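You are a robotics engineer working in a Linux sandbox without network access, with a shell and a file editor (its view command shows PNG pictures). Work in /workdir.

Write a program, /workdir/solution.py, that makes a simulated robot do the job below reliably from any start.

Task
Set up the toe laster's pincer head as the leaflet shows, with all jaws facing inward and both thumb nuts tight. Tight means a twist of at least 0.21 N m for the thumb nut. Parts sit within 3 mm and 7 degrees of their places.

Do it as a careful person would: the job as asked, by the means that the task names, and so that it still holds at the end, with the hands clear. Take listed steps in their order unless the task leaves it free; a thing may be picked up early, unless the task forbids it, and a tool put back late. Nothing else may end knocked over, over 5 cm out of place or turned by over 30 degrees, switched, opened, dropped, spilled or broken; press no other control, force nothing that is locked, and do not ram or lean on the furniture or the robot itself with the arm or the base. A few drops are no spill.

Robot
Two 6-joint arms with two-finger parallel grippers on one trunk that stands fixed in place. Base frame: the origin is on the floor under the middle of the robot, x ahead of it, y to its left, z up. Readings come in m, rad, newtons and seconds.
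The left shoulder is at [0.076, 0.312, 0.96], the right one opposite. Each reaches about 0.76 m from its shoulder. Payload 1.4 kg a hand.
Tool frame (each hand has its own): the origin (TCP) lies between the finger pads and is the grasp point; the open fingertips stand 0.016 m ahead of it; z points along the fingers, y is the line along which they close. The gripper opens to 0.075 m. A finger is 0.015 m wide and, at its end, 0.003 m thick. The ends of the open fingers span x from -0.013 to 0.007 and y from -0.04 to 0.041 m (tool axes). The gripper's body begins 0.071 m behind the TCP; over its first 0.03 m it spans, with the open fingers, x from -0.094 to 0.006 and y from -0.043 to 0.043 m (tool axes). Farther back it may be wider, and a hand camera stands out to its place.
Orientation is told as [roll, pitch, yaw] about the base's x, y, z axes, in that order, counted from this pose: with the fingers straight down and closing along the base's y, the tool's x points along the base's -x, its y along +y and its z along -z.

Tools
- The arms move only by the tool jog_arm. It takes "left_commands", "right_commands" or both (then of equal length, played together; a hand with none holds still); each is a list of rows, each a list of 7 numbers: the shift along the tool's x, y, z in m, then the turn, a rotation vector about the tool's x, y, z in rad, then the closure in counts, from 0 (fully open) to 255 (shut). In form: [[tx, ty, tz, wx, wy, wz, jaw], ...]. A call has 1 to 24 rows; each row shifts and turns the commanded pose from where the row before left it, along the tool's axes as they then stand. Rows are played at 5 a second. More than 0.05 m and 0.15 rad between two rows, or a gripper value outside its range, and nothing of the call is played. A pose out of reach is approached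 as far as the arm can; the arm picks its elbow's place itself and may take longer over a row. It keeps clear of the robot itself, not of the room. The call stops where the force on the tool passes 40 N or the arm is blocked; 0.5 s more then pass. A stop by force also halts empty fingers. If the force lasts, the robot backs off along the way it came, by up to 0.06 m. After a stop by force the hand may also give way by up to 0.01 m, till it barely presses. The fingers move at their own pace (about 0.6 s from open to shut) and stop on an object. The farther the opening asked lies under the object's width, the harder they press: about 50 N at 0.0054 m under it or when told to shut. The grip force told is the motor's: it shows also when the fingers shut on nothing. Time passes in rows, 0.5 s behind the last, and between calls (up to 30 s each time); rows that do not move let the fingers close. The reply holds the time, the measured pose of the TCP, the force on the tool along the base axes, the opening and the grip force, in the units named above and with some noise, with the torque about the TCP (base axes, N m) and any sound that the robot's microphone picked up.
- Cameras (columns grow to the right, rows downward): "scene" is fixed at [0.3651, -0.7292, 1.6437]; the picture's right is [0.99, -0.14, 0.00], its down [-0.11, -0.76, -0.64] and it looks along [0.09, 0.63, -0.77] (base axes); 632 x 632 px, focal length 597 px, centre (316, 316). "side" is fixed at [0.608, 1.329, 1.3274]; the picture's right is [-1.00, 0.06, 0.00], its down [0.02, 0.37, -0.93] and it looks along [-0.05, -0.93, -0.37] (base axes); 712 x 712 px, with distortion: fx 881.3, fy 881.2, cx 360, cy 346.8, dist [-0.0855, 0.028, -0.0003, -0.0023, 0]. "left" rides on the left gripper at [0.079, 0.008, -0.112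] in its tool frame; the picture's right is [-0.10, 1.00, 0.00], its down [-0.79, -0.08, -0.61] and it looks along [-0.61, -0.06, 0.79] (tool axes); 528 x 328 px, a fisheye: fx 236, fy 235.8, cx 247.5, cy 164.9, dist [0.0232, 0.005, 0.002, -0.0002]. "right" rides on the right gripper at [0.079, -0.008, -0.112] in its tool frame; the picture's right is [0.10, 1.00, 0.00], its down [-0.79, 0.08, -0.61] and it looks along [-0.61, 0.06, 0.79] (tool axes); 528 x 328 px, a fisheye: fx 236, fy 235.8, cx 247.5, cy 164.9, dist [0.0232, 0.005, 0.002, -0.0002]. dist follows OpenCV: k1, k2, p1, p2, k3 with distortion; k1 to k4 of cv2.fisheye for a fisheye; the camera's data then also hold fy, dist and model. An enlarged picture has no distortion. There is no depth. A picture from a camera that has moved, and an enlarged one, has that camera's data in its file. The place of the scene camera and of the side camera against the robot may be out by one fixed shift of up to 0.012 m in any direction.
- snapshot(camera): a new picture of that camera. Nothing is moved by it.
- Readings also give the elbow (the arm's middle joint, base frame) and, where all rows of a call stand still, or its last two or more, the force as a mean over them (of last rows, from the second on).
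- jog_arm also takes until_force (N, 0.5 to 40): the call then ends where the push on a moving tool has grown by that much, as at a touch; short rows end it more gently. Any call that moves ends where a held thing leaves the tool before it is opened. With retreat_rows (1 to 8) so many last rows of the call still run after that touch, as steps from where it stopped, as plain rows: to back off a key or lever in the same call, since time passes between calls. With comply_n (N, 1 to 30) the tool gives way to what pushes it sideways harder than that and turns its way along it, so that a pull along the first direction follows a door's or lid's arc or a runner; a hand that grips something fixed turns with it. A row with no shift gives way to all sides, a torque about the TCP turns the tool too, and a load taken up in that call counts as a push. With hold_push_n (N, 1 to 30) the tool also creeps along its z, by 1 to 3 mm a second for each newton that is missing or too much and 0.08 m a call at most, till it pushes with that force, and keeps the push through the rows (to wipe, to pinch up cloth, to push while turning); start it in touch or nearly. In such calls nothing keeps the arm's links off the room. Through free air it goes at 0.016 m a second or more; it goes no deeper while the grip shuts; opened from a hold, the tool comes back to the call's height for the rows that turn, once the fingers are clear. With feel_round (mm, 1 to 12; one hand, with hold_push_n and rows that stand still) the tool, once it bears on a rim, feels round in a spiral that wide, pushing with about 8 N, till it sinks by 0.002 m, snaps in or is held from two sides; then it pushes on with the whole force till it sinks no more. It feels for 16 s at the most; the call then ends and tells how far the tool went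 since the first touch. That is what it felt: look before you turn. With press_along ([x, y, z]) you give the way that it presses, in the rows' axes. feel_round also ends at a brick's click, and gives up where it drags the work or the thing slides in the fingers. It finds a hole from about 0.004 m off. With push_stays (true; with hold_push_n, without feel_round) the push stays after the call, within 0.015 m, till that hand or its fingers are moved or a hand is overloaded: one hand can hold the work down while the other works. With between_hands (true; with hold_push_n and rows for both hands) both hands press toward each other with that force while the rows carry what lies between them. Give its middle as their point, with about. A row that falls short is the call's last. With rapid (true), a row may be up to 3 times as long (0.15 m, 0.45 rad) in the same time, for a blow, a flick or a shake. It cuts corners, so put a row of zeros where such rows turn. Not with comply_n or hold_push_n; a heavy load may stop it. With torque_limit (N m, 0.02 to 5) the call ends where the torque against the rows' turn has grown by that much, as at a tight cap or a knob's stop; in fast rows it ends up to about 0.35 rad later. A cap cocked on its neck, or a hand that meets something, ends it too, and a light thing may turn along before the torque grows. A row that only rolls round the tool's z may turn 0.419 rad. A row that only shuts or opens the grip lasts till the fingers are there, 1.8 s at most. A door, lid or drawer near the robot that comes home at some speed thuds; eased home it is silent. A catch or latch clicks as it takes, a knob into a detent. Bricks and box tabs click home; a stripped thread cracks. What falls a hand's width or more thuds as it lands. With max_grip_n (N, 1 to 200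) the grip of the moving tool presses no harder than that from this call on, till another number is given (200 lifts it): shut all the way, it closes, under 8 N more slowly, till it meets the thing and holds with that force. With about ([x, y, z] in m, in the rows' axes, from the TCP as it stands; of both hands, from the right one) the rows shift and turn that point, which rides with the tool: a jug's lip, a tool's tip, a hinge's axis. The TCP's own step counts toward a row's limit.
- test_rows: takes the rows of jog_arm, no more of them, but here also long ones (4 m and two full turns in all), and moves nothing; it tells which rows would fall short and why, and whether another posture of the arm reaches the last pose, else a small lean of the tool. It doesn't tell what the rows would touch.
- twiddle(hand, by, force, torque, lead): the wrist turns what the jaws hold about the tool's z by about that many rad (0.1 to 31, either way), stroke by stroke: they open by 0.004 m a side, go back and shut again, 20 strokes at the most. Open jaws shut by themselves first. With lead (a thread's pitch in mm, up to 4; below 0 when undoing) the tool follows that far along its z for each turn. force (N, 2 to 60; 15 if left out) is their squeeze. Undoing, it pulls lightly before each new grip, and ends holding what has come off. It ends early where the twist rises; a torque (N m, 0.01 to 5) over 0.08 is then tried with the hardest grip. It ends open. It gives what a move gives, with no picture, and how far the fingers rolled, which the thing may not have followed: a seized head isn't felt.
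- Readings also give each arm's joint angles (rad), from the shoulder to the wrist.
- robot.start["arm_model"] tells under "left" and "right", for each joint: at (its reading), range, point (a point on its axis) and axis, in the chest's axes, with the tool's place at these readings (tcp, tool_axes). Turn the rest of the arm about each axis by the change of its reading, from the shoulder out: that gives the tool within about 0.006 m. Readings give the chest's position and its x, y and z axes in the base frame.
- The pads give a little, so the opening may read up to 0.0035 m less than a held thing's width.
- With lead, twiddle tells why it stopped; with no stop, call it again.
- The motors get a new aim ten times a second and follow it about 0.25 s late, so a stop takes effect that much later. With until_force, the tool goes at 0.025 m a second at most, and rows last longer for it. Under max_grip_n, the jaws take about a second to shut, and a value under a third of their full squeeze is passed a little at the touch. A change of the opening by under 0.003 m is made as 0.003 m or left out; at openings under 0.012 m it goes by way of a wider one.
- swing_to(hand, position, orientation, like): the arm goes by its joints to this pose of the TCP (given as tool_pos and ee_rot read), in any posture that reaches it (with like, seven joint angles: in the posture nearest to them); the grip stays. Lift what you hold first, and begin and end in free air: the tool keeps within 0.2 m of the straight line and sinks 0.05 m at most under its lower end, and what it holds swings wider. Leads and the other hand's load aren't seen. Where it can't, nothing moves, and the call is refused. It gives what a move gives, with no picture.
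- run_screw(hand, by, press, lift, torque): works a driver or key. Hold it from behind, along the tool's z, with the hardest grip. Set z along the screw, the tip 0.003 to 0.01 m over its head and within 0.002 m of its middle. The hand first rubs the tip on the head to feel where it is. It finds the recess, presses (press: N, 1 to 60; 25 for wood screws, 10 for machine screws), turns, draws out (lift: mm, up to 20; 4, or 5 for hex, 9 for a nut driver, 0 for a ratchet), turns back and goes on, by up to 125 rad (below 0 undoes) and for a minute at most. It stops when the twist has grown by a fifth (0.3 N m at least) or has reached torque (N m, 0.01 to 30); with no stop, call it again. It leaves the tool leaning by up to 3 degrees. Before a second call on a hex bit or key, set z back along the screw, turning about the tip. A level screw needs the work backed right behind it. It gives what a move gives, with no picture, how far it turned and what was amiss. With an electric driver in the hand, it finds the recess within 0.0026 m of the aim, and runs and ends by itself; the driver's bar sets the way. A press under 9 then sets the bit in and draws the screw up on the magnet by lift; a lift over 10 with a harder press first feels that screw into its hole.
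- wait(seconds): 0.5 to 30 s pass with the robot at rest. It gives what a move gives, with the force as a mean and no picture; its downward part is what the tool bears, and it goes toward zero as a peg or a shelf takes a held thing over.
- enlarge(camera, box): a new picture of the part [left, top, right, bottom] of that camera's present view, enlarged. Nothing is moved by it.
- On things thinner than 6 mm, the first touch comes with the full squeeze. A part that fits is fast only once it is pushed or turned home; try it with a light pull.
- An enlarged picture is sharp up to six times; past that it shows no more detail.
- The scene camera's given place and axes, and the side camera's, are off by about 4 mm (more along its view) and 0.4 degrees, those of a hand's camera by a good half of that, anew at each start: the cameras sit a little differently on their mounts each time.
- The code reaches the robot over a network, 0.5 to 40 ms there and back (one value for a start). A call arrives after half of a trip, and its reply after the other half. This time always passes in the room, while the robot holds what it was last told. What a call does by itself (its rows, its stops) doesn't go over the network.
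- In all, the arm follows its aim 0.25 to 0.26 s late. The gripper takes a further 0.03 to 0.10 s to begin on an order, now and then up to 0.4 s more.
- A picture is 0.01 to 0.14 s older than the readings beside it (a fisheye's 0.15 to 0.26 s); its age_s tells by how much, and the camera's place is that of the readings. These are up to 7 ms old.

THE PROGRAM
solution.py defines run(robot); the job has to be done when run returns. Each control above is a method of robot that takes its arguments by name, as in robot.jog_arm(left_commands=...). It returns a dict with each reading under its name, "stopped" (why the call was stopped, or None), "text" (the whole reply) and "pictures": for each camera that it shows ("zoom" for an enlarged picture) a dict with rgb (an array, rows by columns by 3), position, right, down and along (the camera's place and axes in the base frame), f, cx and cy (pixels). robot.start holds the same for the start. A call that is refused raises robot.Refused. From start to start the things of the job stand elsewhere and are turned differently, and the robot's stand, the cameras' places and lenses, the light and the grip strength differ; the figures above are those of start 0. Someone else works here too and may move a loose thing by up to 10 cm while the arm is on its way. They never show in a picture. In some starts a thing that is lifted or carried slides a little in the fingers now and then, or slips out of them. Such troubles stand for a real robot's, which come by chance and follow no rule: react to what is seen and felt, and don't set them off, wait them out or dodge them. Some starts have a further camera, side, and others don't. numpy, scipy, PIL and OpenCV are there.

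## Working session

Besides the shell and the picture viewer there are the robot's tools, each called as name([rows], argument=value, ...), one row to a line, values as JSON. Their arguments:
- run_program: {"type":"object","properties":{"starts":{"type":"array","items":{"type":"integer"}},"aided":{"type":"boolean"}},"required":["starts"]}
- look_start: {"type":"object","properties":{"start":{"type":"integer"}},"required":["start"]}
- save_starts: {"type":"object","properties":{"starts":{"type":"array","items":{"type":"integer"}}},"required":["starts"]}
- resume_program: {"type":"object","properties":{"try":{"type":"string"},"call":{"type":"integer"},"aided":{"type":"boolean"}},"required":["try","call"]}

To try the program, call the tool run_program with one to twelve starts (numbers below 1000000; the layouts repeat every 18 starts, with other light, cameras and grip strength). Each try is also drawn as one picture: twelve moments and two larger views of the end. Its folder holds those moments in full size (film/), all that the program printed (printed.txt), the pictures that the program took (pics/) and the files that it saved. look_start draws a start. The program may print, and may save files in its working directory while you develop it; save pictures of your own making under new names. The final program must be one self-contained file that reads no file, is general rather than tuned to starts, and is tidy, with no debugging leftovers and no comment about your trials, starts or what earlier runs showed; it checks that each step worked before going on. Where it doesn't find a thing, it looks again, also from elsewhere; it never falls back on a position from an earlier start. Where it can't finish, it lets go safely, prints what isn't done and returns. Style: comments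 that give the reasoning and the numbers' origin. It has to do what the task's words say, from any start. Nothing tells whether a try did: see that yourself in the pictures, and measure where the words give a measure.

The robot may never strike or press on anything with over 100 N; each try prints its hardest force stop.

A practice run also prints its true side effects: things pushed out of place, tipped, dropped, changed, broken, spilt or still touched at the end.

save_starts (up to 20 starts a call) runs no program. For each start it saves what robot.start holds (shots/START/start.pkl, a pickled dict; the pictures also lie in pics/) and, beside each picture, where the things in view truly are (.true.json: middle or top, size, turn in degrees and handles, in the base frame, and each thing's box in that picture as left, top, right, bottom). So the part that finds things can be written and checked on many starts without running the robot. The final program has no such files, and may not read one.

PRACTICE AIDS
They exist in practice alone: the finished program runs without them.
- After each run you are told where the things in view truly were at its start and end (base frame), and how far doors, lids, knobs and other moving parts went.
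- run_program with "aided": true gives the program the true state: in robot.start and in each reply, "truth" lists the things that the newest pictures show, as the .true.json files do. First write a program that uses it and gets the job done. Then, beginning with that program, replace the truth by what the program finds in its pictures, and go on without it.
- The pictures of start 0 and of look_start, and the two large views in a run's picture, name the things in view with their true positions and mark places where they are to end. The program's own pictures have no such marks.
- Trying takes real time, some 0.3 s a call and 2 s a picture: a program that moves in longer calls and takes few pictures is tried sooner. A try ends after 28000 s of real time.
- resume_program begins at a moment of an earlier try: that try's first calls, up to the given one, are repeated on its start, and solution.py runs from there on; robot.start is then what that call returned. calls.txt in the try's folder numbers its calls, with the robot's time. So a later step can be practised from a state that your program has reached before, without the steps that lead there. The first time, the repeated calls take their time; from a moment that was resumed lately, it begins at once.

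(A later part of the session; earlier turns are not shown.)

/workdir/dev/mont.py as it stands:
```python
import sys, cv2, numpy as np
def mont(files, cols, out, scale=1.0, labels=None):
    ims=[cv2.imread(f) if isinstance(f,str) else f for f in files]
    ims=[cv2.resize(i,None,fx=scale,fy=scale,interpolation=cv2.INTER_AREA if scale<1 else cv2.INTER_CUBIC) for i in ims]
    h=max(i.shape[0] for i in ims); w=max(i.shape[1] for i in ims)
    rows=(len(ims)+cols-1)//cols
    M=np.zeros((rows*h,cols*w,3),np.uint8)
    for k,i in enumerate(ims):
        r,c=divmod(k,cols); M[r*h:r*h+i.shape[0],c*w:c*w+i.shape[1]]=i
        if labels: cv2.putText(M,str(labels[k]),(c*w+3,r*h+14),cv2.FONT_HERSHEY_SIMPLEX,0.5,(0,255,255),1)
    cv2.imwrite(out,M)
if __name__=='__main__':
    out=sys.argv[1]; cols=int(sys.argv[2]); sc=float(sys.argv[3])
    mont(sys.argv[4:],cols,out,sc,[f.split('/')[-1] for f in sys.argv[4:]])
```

View /workdir/view/a.png

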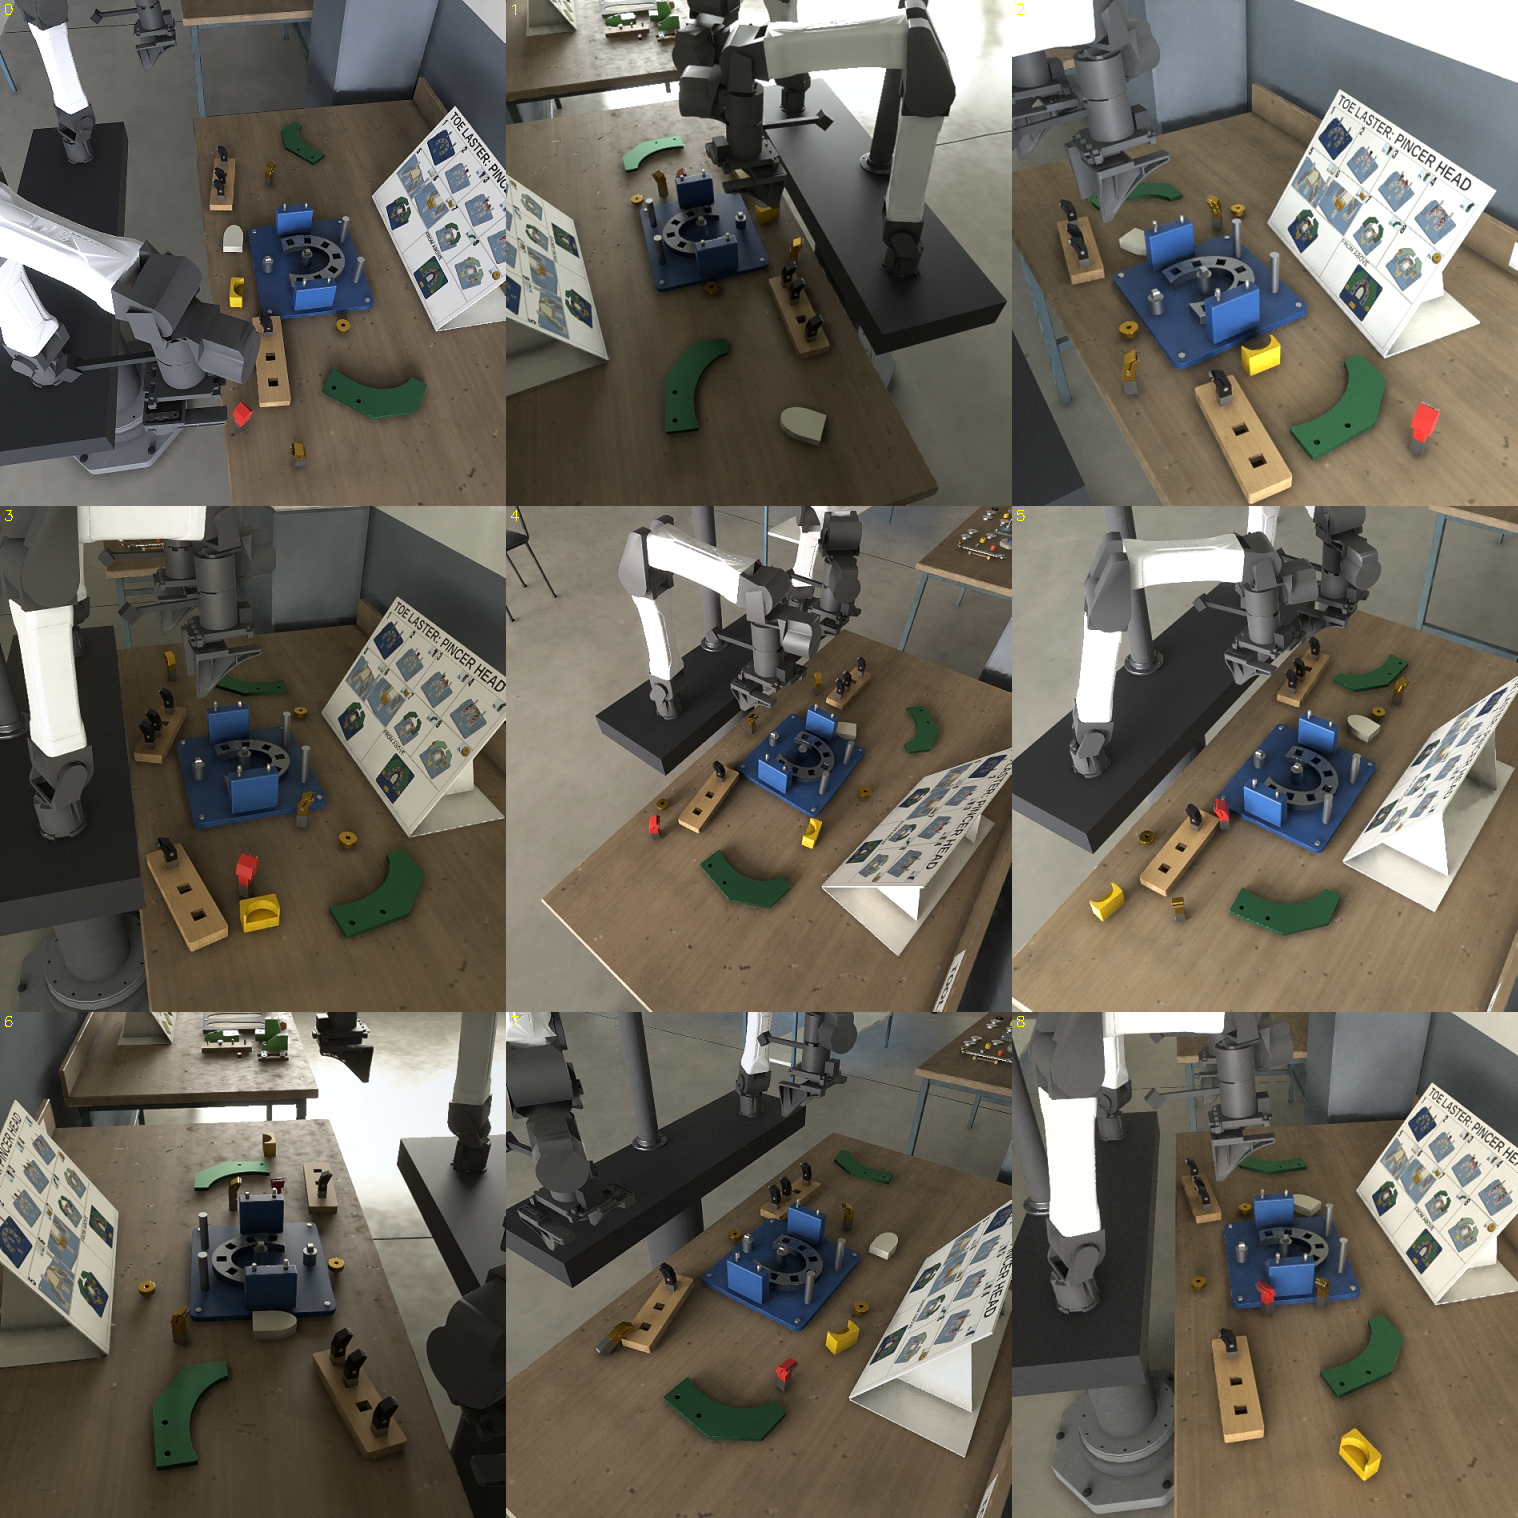

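View /workdir/view/b.png

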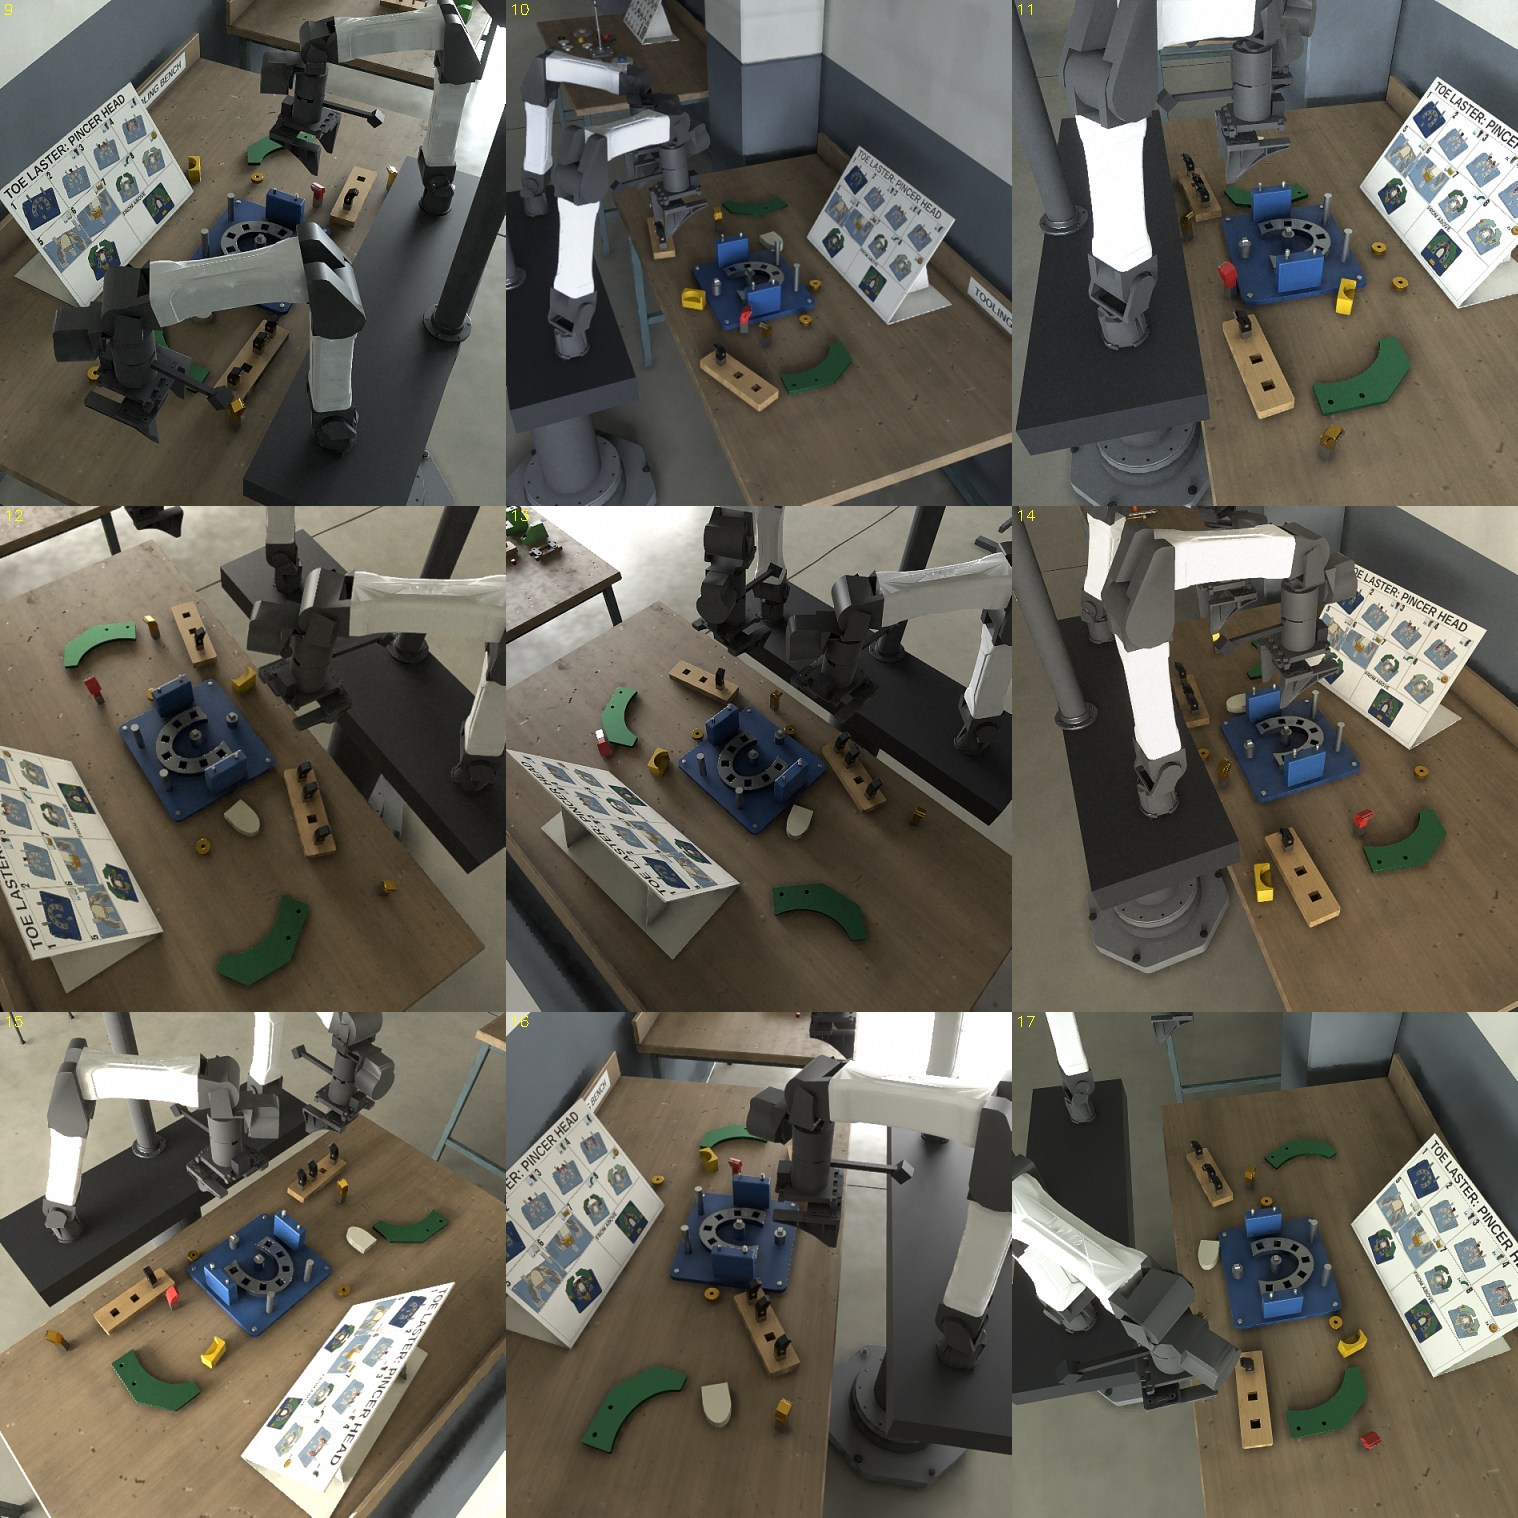

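```bash
cd /workdir; cat > dev/truth.py <<'EOF'
import json,glob,sys
def truth(i):
    T={}
    out=[]
    for f in sorted(glob.glob(f'/workdir/shots/{i}/pics/*.true.json')):
        for t in json.load(open(f))['things']:
            k=(t['name'],tuple(t['centre']))
            if k not in T: T[k]=t
    return sorted(T.values(),key=lambda t:(t['name'],t['centre'][1]))
if __name__=='__main__':
    for i in map(int,sys.argv[1:]):
        print(i, ' | '.join(f"{t['name'][:4]} {t['centre'][0]*1000:.0f},{t['centre'][1]*1000:.0f},{t['centre'][2]*1000:.0f} y{t['yaw']:.0f}"+(f" T{t['tilt']}" if t['tilt'] else '') for t in truth(i)))
EOF
python3 dev/truth.py $(seq 0 17); python3 - <<'EOF'
import pickle,numpy as np
for i in range(18):
    s=pickle.load(open(f'/workdir/shots/{i}/start.pkl','rb'))
    p=s['pictures']
    print(i,s['left_tool_pos'],s['right_tool_pos'],s['chest position'],{k:(v['rgb'].shape[:2],round(v['f']),v.get('model')) for k,v in p.items()}, p['scene']['position'])
EOF
```

```text
0 corn 473,-481,777 y-93 | corn 544,252,777 y136 | inso 422,58,750 y-10 | last 410,-112,759 y-101 | pinc 459,-280,750 y-94 | pinc 417,263,750 y-99 | side 458,-224,783 y-94 | side 401,196,783 y-99 | side 408,241,783 y-99 | side 423,332,783 y-99 | thum 624,-226,748 y-2 | thum 598,100,748 y-54 | toe  388,-402,777 y126 | wipe 651,-368,745 y51 T180 | wipe 674,416,745 y38
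1 corn 446,-180,777 y50 | corn 205,140,777 y-112 | inso 322,493,750 y-126 | last 216,-25,759 y-169 | pinc 226,-254,750 y-82 | pinc 250,275,750 y-90 | side 214,-200,783 y-82 | side 246,206,783 y-90 | side 246,252,783 y-90 | side 246,344,783 y-90 | thum 510,-168,748 y-86 | thum 399,163,748 y20 | toe  394,-170,777 y-94 | wipe 440,-364,745 y92 T180 | wipe 471,366,745 y170
2 corn 290,-235,777 y66 | corn 602,80,777 y-134 | inso 450,99,750 y-155 | last 475,-290,759 y-4 | pinc 376,-391,750 y-97 | pinc 343,147,750 y-101 | side 379,-336,783 y-97 | side 325,80,783 y-101 | side 334,125,783 y-101 | side 352,215,783 y-101 | thum 331,-118,748 y-131 | thum 669,101,748 y101 | toe  569,-534,777 y112 | wipe 524,-418,745 y89 T180 | wipe 513,276,745 y-86
3 corn 450,-272,777 y61 | corn 289,331,777 y-159 | inso 383,91,750 y-168 | last 322,-452,759 y-179 | leaf 705,-133,873 y-89 | pinc 221,-381,750 y-76 | pinc 235,73,750 y-113 | side 204,-329,783 y-76 | side 204,12,783 y-113 | side 222,54,783 y-113 | side 258,139,783 y-113 | thum 507,-334,748 y67 | thum 554,80,748 y169 | toe  317,-395,777 y139 | wipe 512,-444,745 y98 T180 | wipe 476,255,745 y84
4 corn 213,-148,777 y88 | corn 264,114,777 y-132 | inso 418,12,750 y116 | last 527,-331,759 y103 | pinc 269,-393,750 y-81 | pinc 341,191,750 y-90 | side 256,-339,783 y-81 | side 337,122,783 y-90 | side 337,168,783 y-90 | side 336,260,783 y-90 | thum 191,-480,748 y0 | thum 570,-146,748 y10 | toe  243,-545,777 y136 | wipe 465,-502,745 y79 T180 | wipe 583,152,745 y-135
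5 corn 360,-437,777 y40 | corn 465,298,777 y146 | inso 428,170,750 y79 | last 232,-483,759 y79 | leaf 660,28,873 y-93 | pinc 276,-318,750 y-89 | pinc 232,255,750 y-85 | side 270,-263,783 y-89 | side 234,186,783 y-85 | side 230,232,783 y-85 | side 221,323,783 y-85 | thum 201,-330,748 y71 | thum 443,232,748 y-90 | toe  309,-224,777 y-58 | wipe 506,-315,745 y96 T180 | wipe 365,365,745 y173
6 corn 521,-361,777 y-93 | corn 620,32,777 y-117 | inso 469,11,750 y88 | last 429,-617,759 y-88 | pinc 332,-425,750 y-93 | pinc 364,174,750 y-75 | side 330,-369,783 y-93 | side 377,106,783 y-75 | side 365,150,783 y-75 | side 342,239,783 y-75 | thum 341,-141,748 y-38 | thum 687,-97,748 y-123 | toe  431,-367,777 y-175 | wipe 522,-498,745 y88 T180 | wipe 600,178,745 y-173
7 corn 299,-454,760 y166 T64 | corn 477,107,777 y-45 | inso 584,100,750 y-2 | last 636,-210,759 y67 | pinc 307,-350,750 y-74 | pinc 308,132,750 y-92 | side 288,-298,783 y-74 | side 301,63,783 y-92 | side 303,109,783 y-92 | side 306,201,783 y-92 | thum 628,-116,748 y-86 | thum 283,-75,748 y-60 | toe  604,-353,777 y80 | wipe 542,-443,745 y84 T180 | wipe 383,399,745 y100
8 corn 476,-251,777 y-44 | corn 318,331,777 y136 | inso 505,92,750 y45 | last 462,-569,759 y118 | pinc 300,-419,750 y-87 | pinc 263,157,750 y-80 | side 293,-364,783 y-87 | side 270,88,783 y-80 | side 263,134,783 y-80 | side 247,224,783 y-80 | thum 247,-163,748 y170 | thum 365,90,748 y148 | toe  370,-253,777 y-60 | wipe 519,-377,745 y110 T180 | wipe 458,319,745 y98
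9 corn 187,-430,777 y130 | corn 241,298,777 y-45 | inso 428,99,750 y60 | last 642,-273,759 y-61 | pinc 255,-365,750 y-88 | pinc 272,169,750 y-96 | side 248,-310,783 y-88 | side 260,101,783 y-96 | side 265,146,783 y-96 | side 274,238,783 y-96 | thum 492,-319,748 y87 | thum 530,325,748 y25 | toe  326,-299,777 y164 | wipe 488,-454,745 y117 T180 | wipe 424,215,745 y-91
10 corn 486,-323,777 y-55 | corn 543,193,777 y179 | inso 665,64,750 y-171 | last 375,-112,759 y144 | pinc 386,-407,750 y-66 | pinc 375,210,750 y-99 | side 360,-359,783 y-66 | side 360,143,783 y-99 | side 367,188,783 y-99 | side 381,279,783 y-99 | thum 606,-283,748 y35 | thum 690,-161,748 y-18 | toe  462,-257,777 y64 | wipe 563,-434,745 y86 T180 | wipe 695,287,745 y100
11 corn 323,-497,777 y37 | corn 184,35,777 y43 | inso 400,387,750 y156 | last 449,-217,759 y-118 | pinc 254,-320,750 y-82 | pinc 225,193,750 y-83 | side 243,-266,783 y-82 | side 229,124,783 y-83 | side 223,169,783 y-83 | side 212,261,783 y-83 | thum 568,-201,748 y132 | thum 568,-93,748 y70 | toe  238,-145,777 y-144 | wipe 420,-377,745 y90 T180 | wipe 385,163,745 y107
12 corn 366,-424,777 y97 | corn 299,371,777 y147 | inso 439,105,750 y11 | last 258,-182,759 y-171 | pinc 281,-376,750 y-103 | pinc 318,159,750 y-111 | side 289,-321,783 y-103 | side 289,96,783 y-111 | side 306,139,783 y-111 | side 339,225,783 y-111 | thum 450,-268,748 y115 | thum 538,109,748 y-134 | toe  559,-330,777 y3 | wipe 486,-474,745 y65 T180 | wipe 532,316,745 y-56
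13 corn 217,-132,777 y172 | corn 241,312,777 y106 | inso 422,131,750 y-67 | last 539,-208,759 y25 | pinc 290,-331,750 y-76 | pinc 238,139,750 y-110 | side 272,-279,783 y-76 | side 209,76,783 y-110 | side 225,119,783 y-110 | side 258,205,783 y-110 | thum 417,-209,748 y11 | thum 245,-53,748 y-55 | toe  598,-357,749 y158 T82 | wipe 507,-390,745 y119 T180 | wipe 538,289,745 y50
14 corn 211,-209,777 y108 | corn 359,292,777 y179 | inso 336,32,750 y88 | last 193,-467,759 y-105 | pinc 264,-473,750 y-88 | pinc 220,96,750 y-94 | side 258,-418,783 y-88 | side 211,27,783 y-94 | side 214,73,783 y-94 | side 220,165,783 y-94 | thum 620,-347,748 y104 | thum 192,-109,748 y97 | toe  415,-432,777 y5 | wipe 487,-480,745 y78 T180 | wipe 463,210,745 y177
15 corn 236,-462,777 y-48 | corn 365,317,777 y-100 | inso 489,252,750 y90 | last 477,-225,759 y104 | pinc 250,-275,750 y-90 | pinc 268,331,750 y-87 | side 245,-220,783 y-90 | side 268,262,783 y-87 | side 265,308,783 y-87 | side 260,400,783 y-87 | thum 244,-96,748 y-153 | thum 565,104,748 y-53 | toe  324,-213,777 y167 | wipe 433,-352,745 y86 T180 | wipe 550,391,745 y175
16 corn 287,-84,777 y36 | corn 329,417,777 y-21 | inso 447,404,750 y19 | last 607,-249,759 y-51 | pinc 363,-256,750 y-75 | pinc 387,236,750 y-58 | side 344,-204,783 y-75 | side 419,175,783 y-58 | side 395,214,783 y-58 | side 347,292,783 y-58 | thum 718,-160,748 y107 | thum 508,168,748 y50 | toe  527,-199,777 y164 | wipe 560,-370,745 y86 T180 | wipe 586,428,745 y169
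17 corn 290,-318,777 y45 | corn 469,71,777 y141 | inso 328,-131,750 y164 | last 604,-421,759 y18 | pinc 373,-492,750 y-94 | pinc 363,121,750 y-75 | side 373,-437,783 y-94 | side 376,53,783 y-75 | side 365,98,783 y-75 | side 341,186,783 y-75 | thum 584,-364,748 y94 | thum 498,3,748 y48 | toe  573,-624,777 y15 | wipe 520,-527,745 y90 T180 | wipe 625,155,745 y-62
0 [0.249, 0.4815, 1.0028] [0.2749, -0.4464, 1.0017] [-0.0001, 0.0, 0.96] {'scene': ((632, 632), 597, None), 'right': ((328, 528), 236, 'fisheye'), 'left': ((328, 528), 236, 'fisheye'), 'side': ((712, 712), 881, 'radial')} [ 0.3651 -0.7292  1.6437]
1 [0.2838, 0.1796, 1.003] [0.2686, -0.0426, 1.0046] [-0.0001, 0.0, 0.9601] {'scene': ((632, 632), 620, None), 'right': ((328, 528), 236, 'fisheye'), 'left': ((328, 528), 236, 'fisheye'), 'side': ((712, 712), 750, 'radial')} [0.5036 0.8213 1.5474]
2 [0.261, 0.0794, 1.0248] [0.3105, -0.1226, 1.0045] [-0.0, -0.0, 0.96] {'scene': ((632, 632), 776, None), 'right': ((328, 528), 236, 'fisheye'), 'left': ((328, 528), 236, 'fisheye'), 'side': ((712, 712), 881, 'radial')} [ 0.1022 -0.8558  1.4437]
3 [0.2608, 0.077, 1.0047] [0.2881, -0.1688, 1.0036] [-0.0, 0.0001, 0.9601] {'scene': ((632, 632), 698, None), 'right': ((328, 528), 236, 'fisheye'), 'left': ((328, 528), 236, 'fisheye'), 'side': ((712, 712), 881, 'radial')} [ 0.184  -0.9614  1.4299]
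4 [0.2731, 0.0342, 1.0047] [0.301, -0.2542, 1.0034] [0.0001, 0.0001, 0.96] {'scene': ((632, 632), 495, None), 'right': ((328, 528), 236, 'fisheye'), 'left': ((328, 528), 236, 'fisheye'), 'side': ((712, 712), 647, 'radial')} [ 0.7016 -0.7716  1.5736]
5 [0.2978, 0.1512, 1.0038] [0.2656, -0.0541, 1.0043] [-0.0, 0.0001, 0.96] {'scene': ((632, 632), 824, None), 'right': ((328, 528), 236, 'fisheye'), 'left': ((328, 528), 236, 'fisheye'), 'side': ((712, 712), 626, 'radial')} [ 0.7965 -0.858   1.8178]
6 [0.2708, 0.449, 1.0017] [0.2524, -0.471, 1.0014] [0.0, -0.0001, 0.9601] {'scene': ((632, 632), 777, None), 'right': ((328, 528), 236, 'fisheye'), 'left': ((328, 528), 236, 'fisheye'), 'side': ((712, 712), 694, 'radial')} [0.5429 0.7536 1.4663]
7 [0.3073, 0.1274, 1.0044] [0.2653, -0.4561, 0.9999] [0.0001, -0.0, 0.9599] {'scene': ((632, 632), 606, None), 'right': ((328, 528), 236, 'fisheye'), 'left': ((328, 528), 236, 'fisheye'), 'side': ((712, 712), 586, 'radial')} [ 0.8387 -0.7771  1.4526]
8 [0.2902, 0.1638, 1.0041] [0.3009, -0.1426, 1.0035] [0.0, 0.0001, 0.9602] {'scene': ((632, 632), 656, None), 'right': ((328, 528), 236, 'fisheye'), 'left': ((328, 528), 236, 'fisheye'), 'side': ((712, 712), 625, 'radial')} [ 0.2858 -0.947   1.4396]
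9 [0.2746, 0.4477, 1.0011] [0.284, -0.1752, 1.0036] [0.0002, 0.0001, 0.96] {'scene': ((632, 632), 868, None), 'right': ((328, 528), 236, 'fisheye'), 'left': ((328, 528), 236, 'fisheye'), 'side': ((712, 712), 845, 'radial')} [-0.0473  0.8563  1.9074]
10 [0.3051, 0.1256, 1.0041] [0.31, -0.1243, 1.0037] [-0.0001, -0.0001, 0.96] {'scene': ((632, 632), 868, None), 'right': ((328, 528), 236, 'fisheye'), 'left': ((328, 528), 236, 'fisheye'), 'side': ((712, 712), 743, 'radial')} [ 0.0247 -1.4442  1.8458]
11 [0.3142, 0.1195, 1.0048] [0.2556, -0.097, 1.0034] [0.0, 0.0001, 0.96] {'scene': ((632, 632), 632, None), 'right': ((328, 528), 236, 'fisheye'), 'left': ((328, 528), 236, 'fisheye'), 'side': ((712, 712), 881, 'radial')} [ 0.1432 -0.8238  1.454 ]
12 [0.2632, 0.0863, 1.0046] [0.2579, -0.4655, 1.0006] [0.0001, -0.0, 0.9601] {'scene': ((632, 632), 659, None), 'right': ((328, 528), 236, 'fisheye'), 'left': ((328, 528), 236, 'fisheye'), 'side': ((712, 712), 833, 'radial')} [0.6404 0.4505 1.7589]
13 [0.2599, 0.0803, 1.004] [0.2854, -0.1671, 1.004] [0.0001, -0.0, 0.9599] {'scene': ((632, 632), 588, None), 'right': ((328, 528), 236, 'fisheye'), 'left': ((328, 528), 236, 'fisheye'), 'side': ((712, 712), 759, 'radial')} [0.807  0.3837 1.6992]
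14 [0.2731, 0.0336, 1.0041] [0.3067, -0.247, 1.0032] [0.0001, -0.0, 0.96] {'scene': ((632, 632), 595, None), 'right': ((328, 528), 236, 'fisheye'), 'left': ((328, 528), 236, 'fisheye'), 'side': ((712, 712), 881, 'radial')} [ 0.0277 -0.8666  1.5308]
15 [0.2939, 0.2657, 1.0031] [0.2733, -0.0231, 1.0039] [0.0001, -0.0, 0.9601] {'scene': ((632, 632), 563, None), 'right': ((328, 528), 236, 'fisheye'), 'left': ((328, 528), 236, 'fisheye'), 'side': ((712, 712), 634, 'radial')} [ 0.8114 -0.4158  1.6876]
16 [0.2842, 0.1759, 1.0036] [0.2829, -0.4267, 0.9998] [-0.0001, 0.0001, 0.9601] {'scene': ((632, 632), 651, None), 'right': ((328, 528), 236, 'fisheye'), 'left': ((328, 528), 236, 'fisheye'), 'side': ((712, 712), 881, 'radial')} [0.3114 0.7884 1.6071]
17 [0.2942, 0.4074, 1.0012] [0.2181, -0.5134, 1.0038] [0.0, -0.0001, 0.9601] {'scene': ((632, 632), 581, None), 'right': ((328, 528), 236, 'fisheye'), 'left': ((328, 528), 236, 'fisheye'), 'side': ((712, 712), 881, 'radial')} [ 0.3474 -0.7548  1.7117]
```

```bash
cd /workdir; python3 - <<'EOF'
import pickle,numpy as np
from scipy.spatial.transform import Rotation as R
np.set_printoptions(precision=4,suppress=True,linewidth=160)
for i in (0,1,5):
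  s=pickle.load(open(f'/workdir/shots/{i}/start.pkl','rb'))
  for h in ('left','right'):
    m=s['arm_model'][h]
    at=np.array(m['at']);P=np.array(m['point']);A=np.array(m['axis'])
    # bring to zero config q=[0,0,0,pi/2,pi/2,pi/2,0]
    q=np.array([0,0,0,np.pi/2,np.pi/2,np.pi/2,0])
    Rm=np.eye(3);t=np.zeros(3);PP=[];AA=[]
    for j in range(7):
        PP.append(Rm@P[j]+t);AA.append(Rm@A[j])
        if j==2: continue
        r=R.from_rotvec(A[j]/np.linalg.norm(A[j])*(q[j]-at[j])).as_matrix()
        t=t+Rm@(P[j]-r@P[j]);Rm=Rm@r
    print(i,h);print(np.c_[np.array(PP),np.array(AA)]);print(Rm@np.array(m['tcp'])+t);print((Rm@np.array(m['tool_axes']).T).T)
EOF
```

```text
0 left
[[ 0.06    0.3    -0.0409  0.      0.     -1.    ]
 [ 0.08    0.3     0.     -0.      1.      0.    ]
 [ 0.08    0.3     0.      0.      0.      0.    ]
 [ 0.08    0.3     0.264  -0.      1.     -0.    ]
 [ 0.325   0.3     0.324  -0.      1.     -0.    ]
 [ 0.3645  0.3     0.25    1.      0.0001 -0.0001]
 [ 0.325   0.3     0.2147  0.0002  0.      1.    ]]
[0.2809 0.3001 0.0837]
[[-1.     -0.      0.0001]
 [-0.      1.      0.    ]
 [-0.0002 -0.     -1.    ]]
0 right
[[ 0.06   -0.3    -0.0409  0.      0.      1.    ]
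 [ 0.08   -0.3     0.      0.0001  1.      0.    ]
 [ 0.08   -0.3     0.      0.      0.      0.    ]
 [ 0.08   -0.3     0.264   0.0001  1.      0.    ]
 [ 0.3251 -0.3     0.324   0.0001  1.      0.    ]
 [ 0.3645 -0.3     0.25   -1.      0.     -0.    ]
 [ 0.325  -0.3001  0.2147  0.      0.     -1.    ]]
[ 0.281  -0.3     0.0837]
[[-1. -0. -0.]
 [ 0.  1.  0.]
 [ 0.  0. -1.]]
1 left
[[ 0.06    0.3    -0.0409  0.      0.     -1.    ]
 [ 0.08    0.3    -0.      0.      0.9999  0.    ]
 [ 0.08    0.3    -0.      0.      0.      0.    ]
 [ 0.08    0.3     0.264   0.      0.9999  0.    ]
 [ 0.325   0.3     0.324   0.      0.9999  0.    ]
 [ 0.3645  0.3     0.2501  1.     -0.      0.0001]
 [ 0.325   0.3     0.2147 -0.0001  0.      1.    ]]
[0.281  0.3    0.0837]
[[-1.      0.0001 -0.0001]
 [ 0.0001  1.     -0.0001]
 [ 0.0001 -0.     -1.    ]]
1 right
[[ 0.06   -0.3    -0.0409  0.      0.      1.    ]
 [ 0.08   -0.3     0.     -0.      1.      0.    ]
 [ 0.08   -0.3     0.      0.      0.      0.    ]
 [ 0.08   -0.3     0.2641 -0.      1.     -0.    ]
 [ 0.3249 -0.3     0.324  -0.      1.      0.    ]
 [ 0.3645 -0.3     0.25   -1.     -0.0001 -0.    ]
 [ 0.325  -0.3     0.2148 -0.     -0.     -1.    ]]
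[ 0.281  -0.3     0.0837]
[[-1.     -0.0002  0.    ]
 [-0.0002  1.     -0.    ]
 [-0.     -0.     -1.    ]]
5 left
[[ 0.06    0.3    -0.0409  0.      0.     -1.    ]
 [ 0.08    0.2999  0.      0.      1.      0.    ]
 [ 0.08    0.2999  0.      0.      0.      0.    ]
 [ 0.08    0.2999  0.264   0.      1.      0.    ]
 [ 0.325   0.2999  0.324   0.      1.      0.    ]
 [ 0.3645  0.3     0.25    0.9999  0.      0.0002]
 [ 0.325   0.3     0.2148 -0.0001  0.0001  1.    ]]
[0.281  0.3    0.0837]
[[-1.      0.0001 -0.0002]
 [ 0.      1.     -0.0001]
 [ 0.0001 -0.0001 -1.    ]]
5 right
[[ 0.06   -0.3    -0.0409  0.      0.      1.    ]
 [ 0.08   -0.2999  0.     -0.      1.      0.    ]
 [ 0.08   -0.2999  0.      0.      0.      0.    ]
 [ 0.08   -0.3     0.264  -0.      1.      0.    ]
 [ 0.325  -0.2999  0.324  -0.      1.      0.    ]
 [ 0.3645 -0.3     0.25   -1.     -0.      0.    ]
 [ 0.325  -0.3     0.2147 -0.     -0.     -1.    ]]
[ 0.2809 -0.3     0.0837]
[[-1.     -0.0001  0.    ]
 [-0.0001  1.     -0.0001]
 [-0.     -0.     -1.    ]]
```

save_starts(starts=[25,31,43,49,18,19,20,21,22,23,24,26,27,28,29,30,32,33,34,35])

```text
shots/25: start.pkl, pics/000_scene.true.json, pics/000_right.true.json, pics/000_left.true.json, pics/000_side.true.json
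shots/31: start.pkl, pics/000_scene.true.json, pics/000_right.true.json, pics/000_left.true.json, pics/000_side.true.json
shots/43: start.pkl, pics/000_scene.true.json, pics/000_right.true.json, pics/000_left.true.json, pics/000_side.true.json
shots/49: start.pkl, pics/000_scene.true.json, pics/000_right.true.json, pics/000_left.true.json, pics/000_side.true.json
shots/18: start.pkl, pics/000_scene.true.json, pics/000_right.true.json, pics/000_left.true.json, pics/000_side.true.json
shots/19: start.pkl, pics/000_scene.true.json, pics/000_right.true.json, pics/000_left.true.json, pics/000_side.true.json
shots/20: start.pkl, pics/000_scene.true.json, pics/000_right.true.json, pics/000_left.true.json, pics/000_side.true.json
shots/21: start.pkl, pics/000_scene.true.json, pics/000_right.true.json, pics/000_left.true.json, pics/000_side.true.json
shots/22: start.pkl, pics/000_scene.true.json, pics/000_right.true.json, pics/000_left.true.json, pics/000_side.true.json
shots/23: start.pkl, pics/000_scene.true.json, pics/000_right.true.json, pics/000_left.true.json, pics/000_side.true.json
shots/24: start.pkl, pics/000_scene.true.json, pics/000_right.true.json, pics/000_left.true.json, pics/000_side.true.json
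shots/26: start.pkl, pics/000_scene.true.json, pics/000_right.true.json, pics/000_left.true.json, pics/000_side.true.json
shots/27: start.pkl, pics/000_scene.true.json, pics/000_right.true.json, pics/000_left.true.json, pics/000_side.true.json
shots/28: start.pkl, pics/000_scene.true.json, pics/000_right.true.json, pics/000_left.true.json, pics/000_side.true.json
shots/29: start.pkl, pics/000_scene.true.json, pics/000_right.true.json, pics/000_left.true.json, pics/000_side.true.json
shots/30: start.pkl, pics/000_scene.true.json, pics/000_right.true.json, pics/000_left.true.json, pics/000_side.true.json
shots/32: start.pkl, pics/000_scene.true.json, pics/000_right.true.json, pics/000_left.true.json, pics/000_side.true.json
shots/33: start.pkl, pics/000_scene.true.json, pics/000_right.true.json, pics/000_left.true.json, pics/000_side.true.json
shots/34: start.pkl, pics/000_scene.true.json, pics/000_right.true.json, pics/000_left.true.json, pics/000_side.true.json
shots/35: start.pkl, pics/000_scene.true.json, pics/000_right.true.json, pics/000_left.true.json, pics/000_side.true.json
```

```bash
cd /workdir; python3 dev/truth.py 0 18 7 25 43 13 31 49; python3 - <<'EOF'
import sys; sys.path.insert(0,'dev')
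from mont import mont
L=[0,18,7,25,13,31]
mont([f'shots/{i}/pics/000_scene.png' for i in L],3,'view/a.png',0.7,L)
import pickle
for i in list(range(18,36))+[43,49]:
    s=pickle.load(open(f'/workdir/shots/{i}/start.pkl','rb'))
    p=s['pictures']
    print(i,{k:(v['rgb'].shape[:2],round(v['f']),v.get('model')) for k,v in p.items() if k in('scene','side')}, p['scene']['position'], p['left']['f'],p['left']['cx'],p['right']['cx'])
EOF
```

```text
0 corn 473,-481,777 y-93 | corn 544,252,777 y136 | inso 422,58,750 y-10 | last 410,-112,759 y-101 | pinc 459,-280,750 y-94 | pinc 417,263,750 y-99 | side 458,-224,783 y-94 | side 401,196,783 y-99 | side 408,241,783 y-99 | side 423,332,783 y-99 | thum 624,-226,748 y-2 | thum 598,100,748 y-54 | toe  388,-402,777 y126 | wipe 651,-368,745 y51 T180 | wipe 674,416,745 y38
18 corn 473,-481,777 y-93 | corn 544,252,777 y136 | inso 422,58,750 y-10 | last 410,-112,759 y-101 | pinc 459,-280,750 y-94 | pinc 417,263,750 y-99 | side 458,-225,783 y-94 | side 401,196,783 y-99 | side 408,241,783 y-99 | side 423,332,783 y-99 | thum 624,-226,748 y-2 | thum 598,100,748 y-54 | toe  388,-402,777 y126 | wipe 651,-369,745 y51 T180 | wipe 674,415,745 y38
7 corn 299,-454,760 y166 T64 | corn 477,107,777 y-45 | inso 584,100,750 y-2 | last 636,-210,759 y67 | pinc 307,-350,750 y-74 | pinc 308,132,750 y-92 | side 288,-298,783 y-74 | side 301,63,783 y-92 | side 303,109,783 y-92 | side 306,201,783 y-92 | thum 628,-116,748 y-86 | thum 283,-75,748 y-60 | toe  604,-353,777 y80 | wipe 542,-443,745 y84 T180 | wipe 383,399,745 y100
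25 corn 299,-454,760 y166 T64 | corn 477,107,777 y-45 | inso 584,100,750 y-2 | last 636,-211,759 y67 | pinc 307,-350,750 y-74 | pinc 308,132,750 y-92 | side 288,-298,783 y-74 | side 301,63,783 y-92 | side 303,109,783 y-92 | side 306,201,783 y-92 | thum 628,-116,748 y-86 | thum 283,-75,748 y-60 | toe  604,-353,777 y80 | wipe 542,-443,745 y84 T180 | wipe 383,399,745 y100
43 corn 299,-454,760 y166 T64 | corn 477,107,777 y-45 | inso 584,100,750 y-2 | last 636,-211,759 y67 | pinc 307,-350,750 y-74 | pinc 308,132,750 y-92 | side 288,-298,783 y-74 | side 301,63,783 y-92 | side 303,109,783 y-92 | side 306,201,783 y-92 | thum 628,-116,748 y-86 | thum 283,-75,748 y-60 | toe  604,-353,777 y80 | wipe 542,-443,745 y84 T180 | wipe 383,399,745 y100
13 corn 217,-132,777 y172 | corn 241,312,777 y106 | inso 422,131,750 y-67 | last 539,-208,759 y25 | pinc 290,-331,750 y-76 | pinc 238,139,750 y-110 | side 272,-279,783 y-76 | side 209,76,783 y-110 | side 225,119,783 y-110 | side 258,205,783 y-110 | thum 417,-209,748 y11 | thum 245,-53,748 y-55 | toe  598,-357,749 y158 T82 | wipe 507,-390,745 y119 T180 | wipe 538,289,745 y50
31 corn 217,-132,777 y172 | corn 241,312,777 y106 | inso 422,131,750 y-67 | last 539,-208,759 y25 | pinc 290,-331,750 y-76 | pinc 238,139,750 y-110 | side 272,-279,783 y-76 | side 209,76,783 y-110 | side 225,119,783 y-110 | side 258,205,783 y-110 | thum 417,-209,748 y11 | thum 245,-53,748 y-55 | toe  598,-357,749 y158 T82 | wipe 507,-390,745 y119 T180 | wipe 538,289,745 y50
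49 corn 217,-132,777 y172 | corn 241,312,777 y106 | inso 422,131,750 y-67 | last 539,-208,759 y25 | pinc 290,-331,750 y-76 | pinc 238,139,750 y-110 | side 272,-279,783 y-76 | side 209,76,783 y-110 | side 225,119,783 y-110 | side 258,205,783 y-110 | thum 417,-209,748 y11 | thum 245,-53,748 y-55 | toe  598,-357,749 y158 T82 | wipe 507,-390,745 y119 T180 | wipe 538,289,745 y50
18 {'scene': ((632, 632), 832, None), 'side': ((712, 712), 881, 'radial')} [0.4811 1.1559 1.7121] 236.0 247.5 247.5
19 {'scene': ((632, 632), 572, None), 'side': ((712, 712), 881, 'radial')} [ 0.7425 -0.4503  1.6899] 236.0 247.5 247.5
20 {'scene': ((632, 632), 643, None), 'side': ((712, 712), 733, 'radial')} [0.6239 0.5286 1.7099] 236.0 247.5 247.5
21 {'scene': ((632, 632), 611, None), 'side': ((712, 712), 640, 'radial')} [ 0.8158 -0.3701  1.7505] 236.0 247.5 247.5
22 {'scene': ((632, 632), 655, None), 'side': ((712, 712), 881, 'radial')} [0.2991 0.6336 1.5175] 236.0 247.5 247.5
23 {'scene': ((632, 632), 539, None), 'side': ((712, 712), 714, 'radial')} [0.6869 0.5643 1.584 ] 236.0 247.5 247.5
24 {'scene': ((632, 632), 568, None), 'side': ((712, 712), 845, 'radial')} [0.7508 0.4294 1.7372] 236.0 247.5 247.5
25 {'scene': ((632, 632), 566, None), 'side': ((712, 712), 881, 'radial')} [ 0.8359 -0.6304  1.6239] 236.0 247.5 247.5
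26 {'scene': ((632, 632), 768, None), 'side': ((712, 712), 615, 'radial')} [ 0.8156 -0.8711  1.9203] 236.0 247.5 247.5
27 {'scene': ((632, 632), 589, None), 'side': ((712, 712), 570, 'radial')} [ 0.8186 -0.7214  1.5539] 236.0 247.5 247.5
28 {'scene': ((632, 632), 868, None), 'side': ((712, 712), 683, 'radial')} [ 0.0246 -1.1147  1.5855] 236.0 247.5 247.5
29 {'scene': ((632, 632), 607, None), 'side': ((712, 712), 650, 'radial')} [ 0.7357 -0.3995  1.7068] 236.0 247.5 247.5
30 {'scene': ((632, 632), 590, None), 'side': ((712, 712), 881, 'radial')} [ 0.011  -0.8863  1.4347] 236.0 247.5 247.5
31 {'scene': ((632, 632), 772, None), 'side': ((712, 712), 809, 'radial')} [ 0.2291 -0.9084  1.4571] 236.0 247.5 247.5
32 {'scene': ((632, 632), 710, None), 'side': ((712, 712), 856, 'radial')} [ 0.2566 -0.8768  1.5791] 236.0 247.5 247.5
33 {'scene': ((632, 632), 651, None), 'side': ((712, 712), 881, 'radial')} [ 0.3558 -0.8559  1.4089] 236.0 247.5 247.5
34 {'scene': ((632, 632), 667, None), 'side': ((712, 712), 881, 'radial')} [0.2206 0.8857 1.4515] 236.0 247.5 247.5
35 {'scene': ((632, 632), 558, None), 'side': ((712, 712), 511, 'radial')} [0.8865 0.2286 1.7477] 236.0 247.5 247.5
43 {'scene': ((632, 632), 586, None), 'side': ((712, 712), 843, 'radial')} [ 0.8451 -0.5134  1.7075] 236.0 247.5 247.5
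49 {'scene': ((632, 632), 868, None), 'side': ((712, 712), 607, 'radial')} [0.3775 1.1357 1.6016] 236.0 247.5 247.5
```

View /workdir/view/a.png

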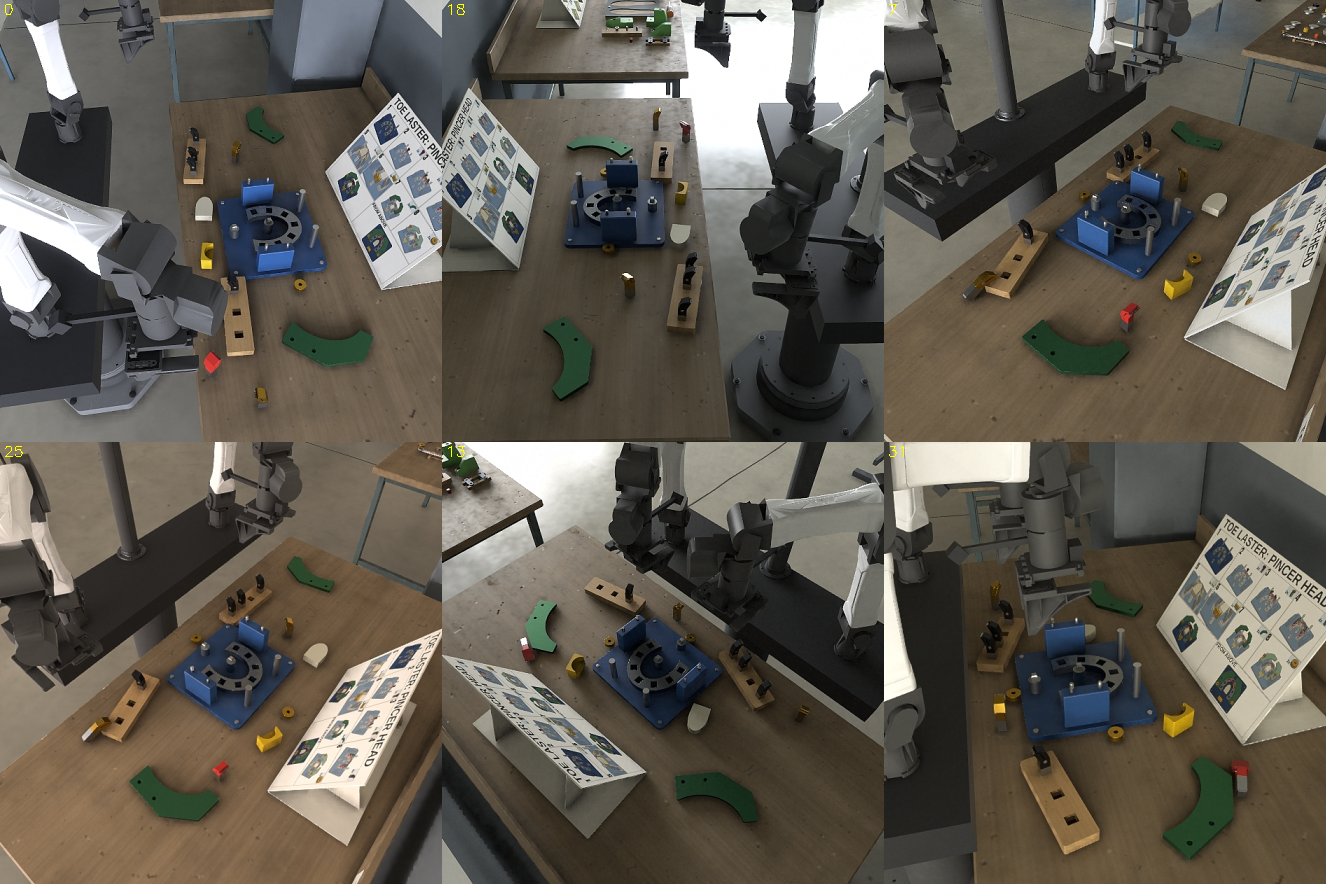

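```bash
cd /workdir; cat > dev/lib0.py <<'EOF'
import numpy as np, json, time, pickle, cv2
from scipy.spatial.transform import Rotation as Rot
np.set_printoptions(precision=4,suppress=True,linewidth=170)
R0=np.diag([-1.,1,-1])
def Rx(a): c,s=np.cos(a),np.sin(a); return np.array([[1,0,0],[0,c,-s],[0,s,c]])
def Ry(a): c,s=np.cos(a),np.sin(a); return np.array([[c,0,s],[0,1,0],[-s,0,c]])
def Rz(a): c,s=np.cos(a),np.sin(a); return np.array([[c,-s,0],[s,c,0],[0,0,1]])
def T_(R=np.eye(3),p=(0,0,0)):
    T=np.eye(4);T[:3,:3]=R;T[:3,3]=p;return T
def rpy2R(r): return Rz(r[2])@Ry(r[1])@Rx(r[0])@R0
def R2rpy(R): return Rot.from_matrix(R@R0).as_euler('xyz')
def pose(r,h): return T_(rpy2R(r[h+'_ee_rot']),r[h+'_tool_pos'])
LO=np.array([-2.58309,-1.53589,0.03491,-1.53589,0.03491,-2.05949]);HI=np.array([3.01942,2.05949,3.05433,1.53589,3.10669,2.05949])
def fk(h,q):
    s=-1 if h=='left' else 1
    T=T_(Rz(s*q[0]),(0.06,-s*0.3,0.96))
    T=T@T_(Ry(q[1]),(0.02,0,0))@T_(Ry(q[2]-np.pi/2),(0,0,0.264))@T_(Ry(q[3]-np.pi/2),(0.245,0,0.06))
    T=T@T_(Rx(-s*(q[4]-np.pi/2)),(0,0,-0.074))@T_(Rz(-s*q[5]))@T_(R0,(-0.044,0,-0.1663))
    return T
def ik(h,T):
    s=-1 if h=='left' else 1
    R=T[:3,:3];W=T[:3,3]-0.1663*R[:,2]-0.044*R[:,0]-np.array([0.06,-s*0.3,0.96])
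    a=np.arctan2(W[1],W[0]);M=Rz(-a)@R@R0
    p,x,z=Rot.from_matrix(M).as_euler('YXZ')
    u=np.hypot(W[0],W[1])-0.02+0.074*np.sin(p);v=W[2]+0.074*np.cos(p)
    l1,l2=0.264,np.hypot(0.245,0.06);d=np.hypot(u,v)
    c=(d*d-l1*l1-l2*l2)/(2*l1*l2)
    if abs(c)>1: return None
    e=np.arccos(c);q2=np.arctan2(u,v)-np.arctan2(l2*np.sin(e),l1+l2*np.cos(e))
    q3=e+np.arctan2(0.06,0.245)
    q=np.array([s*a,q2,q3,p-q2-q3+np.pi,np.pi/2-s*x,-s*z])
    return q if np.all(q>LO) and np.all(q<HI) else None
def q6(r,h): return np.delete(np.array(r[h+'_joint angles']),2)
def loadcam(f):
    c=json.load(open(f+'.json'));c['rgb']=cv2.imread(f+'.png')[...,::-1].copy();return c
def ray(c,u,v):
    d=np.array(c['right'])*(u-c['cx'])/c['f']+np.array(c['down'])*(v-c['cy'])/c['f']+np.array(c['along']);return d/np.linalg.norm(d)
def onz(c,u,v,z):
    d=ray(c,u,v);p=np.array(c['position']);return p+d*(z-p[2])/d[2]
EOF
python3 - <<'EOF'
import sys; sys.path.insert(0,'dev')
from lib0 import *
s=pickle.load(open('shots/1/start.pkl','rb'))
for h in ('left','right'):
    print(fk(h,q6(s,h))-pose(s,h)); print(ik(h,pose(s,h)),q6(s,h))
c=loadcam('runs/002_start0/pics/004_zoom')
for u,v in [(66,182),(463,140),(593,500),(137,554)]: print(onz(c,u,v,0.756))
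for u,v in [(230,233),(314,225),(396,245),(448,298),(433,360),(362,396)]: print(onz(c,u,v,0.772))
EOF
```

```text
[[ 0.      0.002   0.0002  0.0001]
 [ 0.002  -0.     -0.0004 -0.0001]
 [-0.0002 -0.0004 -0.     -0.0002]
 [ 0.      0.      0.      0.    ]]
[0.4289 0.0788 1.6507 1.4059 1.5813 0.4259] [0.429 0.079 1.651 1.405 1.581 0.424]
[[-0.      0.0019 -0.0022 -0.0001]
 [ 0.0019  0.     -0.0008  0.    ]
 [ 0.0023 -0.0008 -0.     -0.0001]
 [ 0.      0.      0.      0.    ]]
[0.7894 0.3403 1.3274 1.4612 1.558  0.7835] [0.789 0.342 1.326 1.463 1.557 0.785]
[0.4842 0.0729 0.756 ]
[0.705  0.0727 0.756 ]
[ 0.7055 -0.1683  0.756 ]
[ 0.4831 -0.1673  0.756 ]
[0.5615 0.0107 0.772 ]
[0.606  0.0099 0.772 ]
[ 0.6451 -0.0097  0.772 ]
[ 0.6628 -0.0482  0.772 ]
[ 0.6453 -0.086   0.772 ]
[ 0.6053 -0.1028  0.772 ]
```

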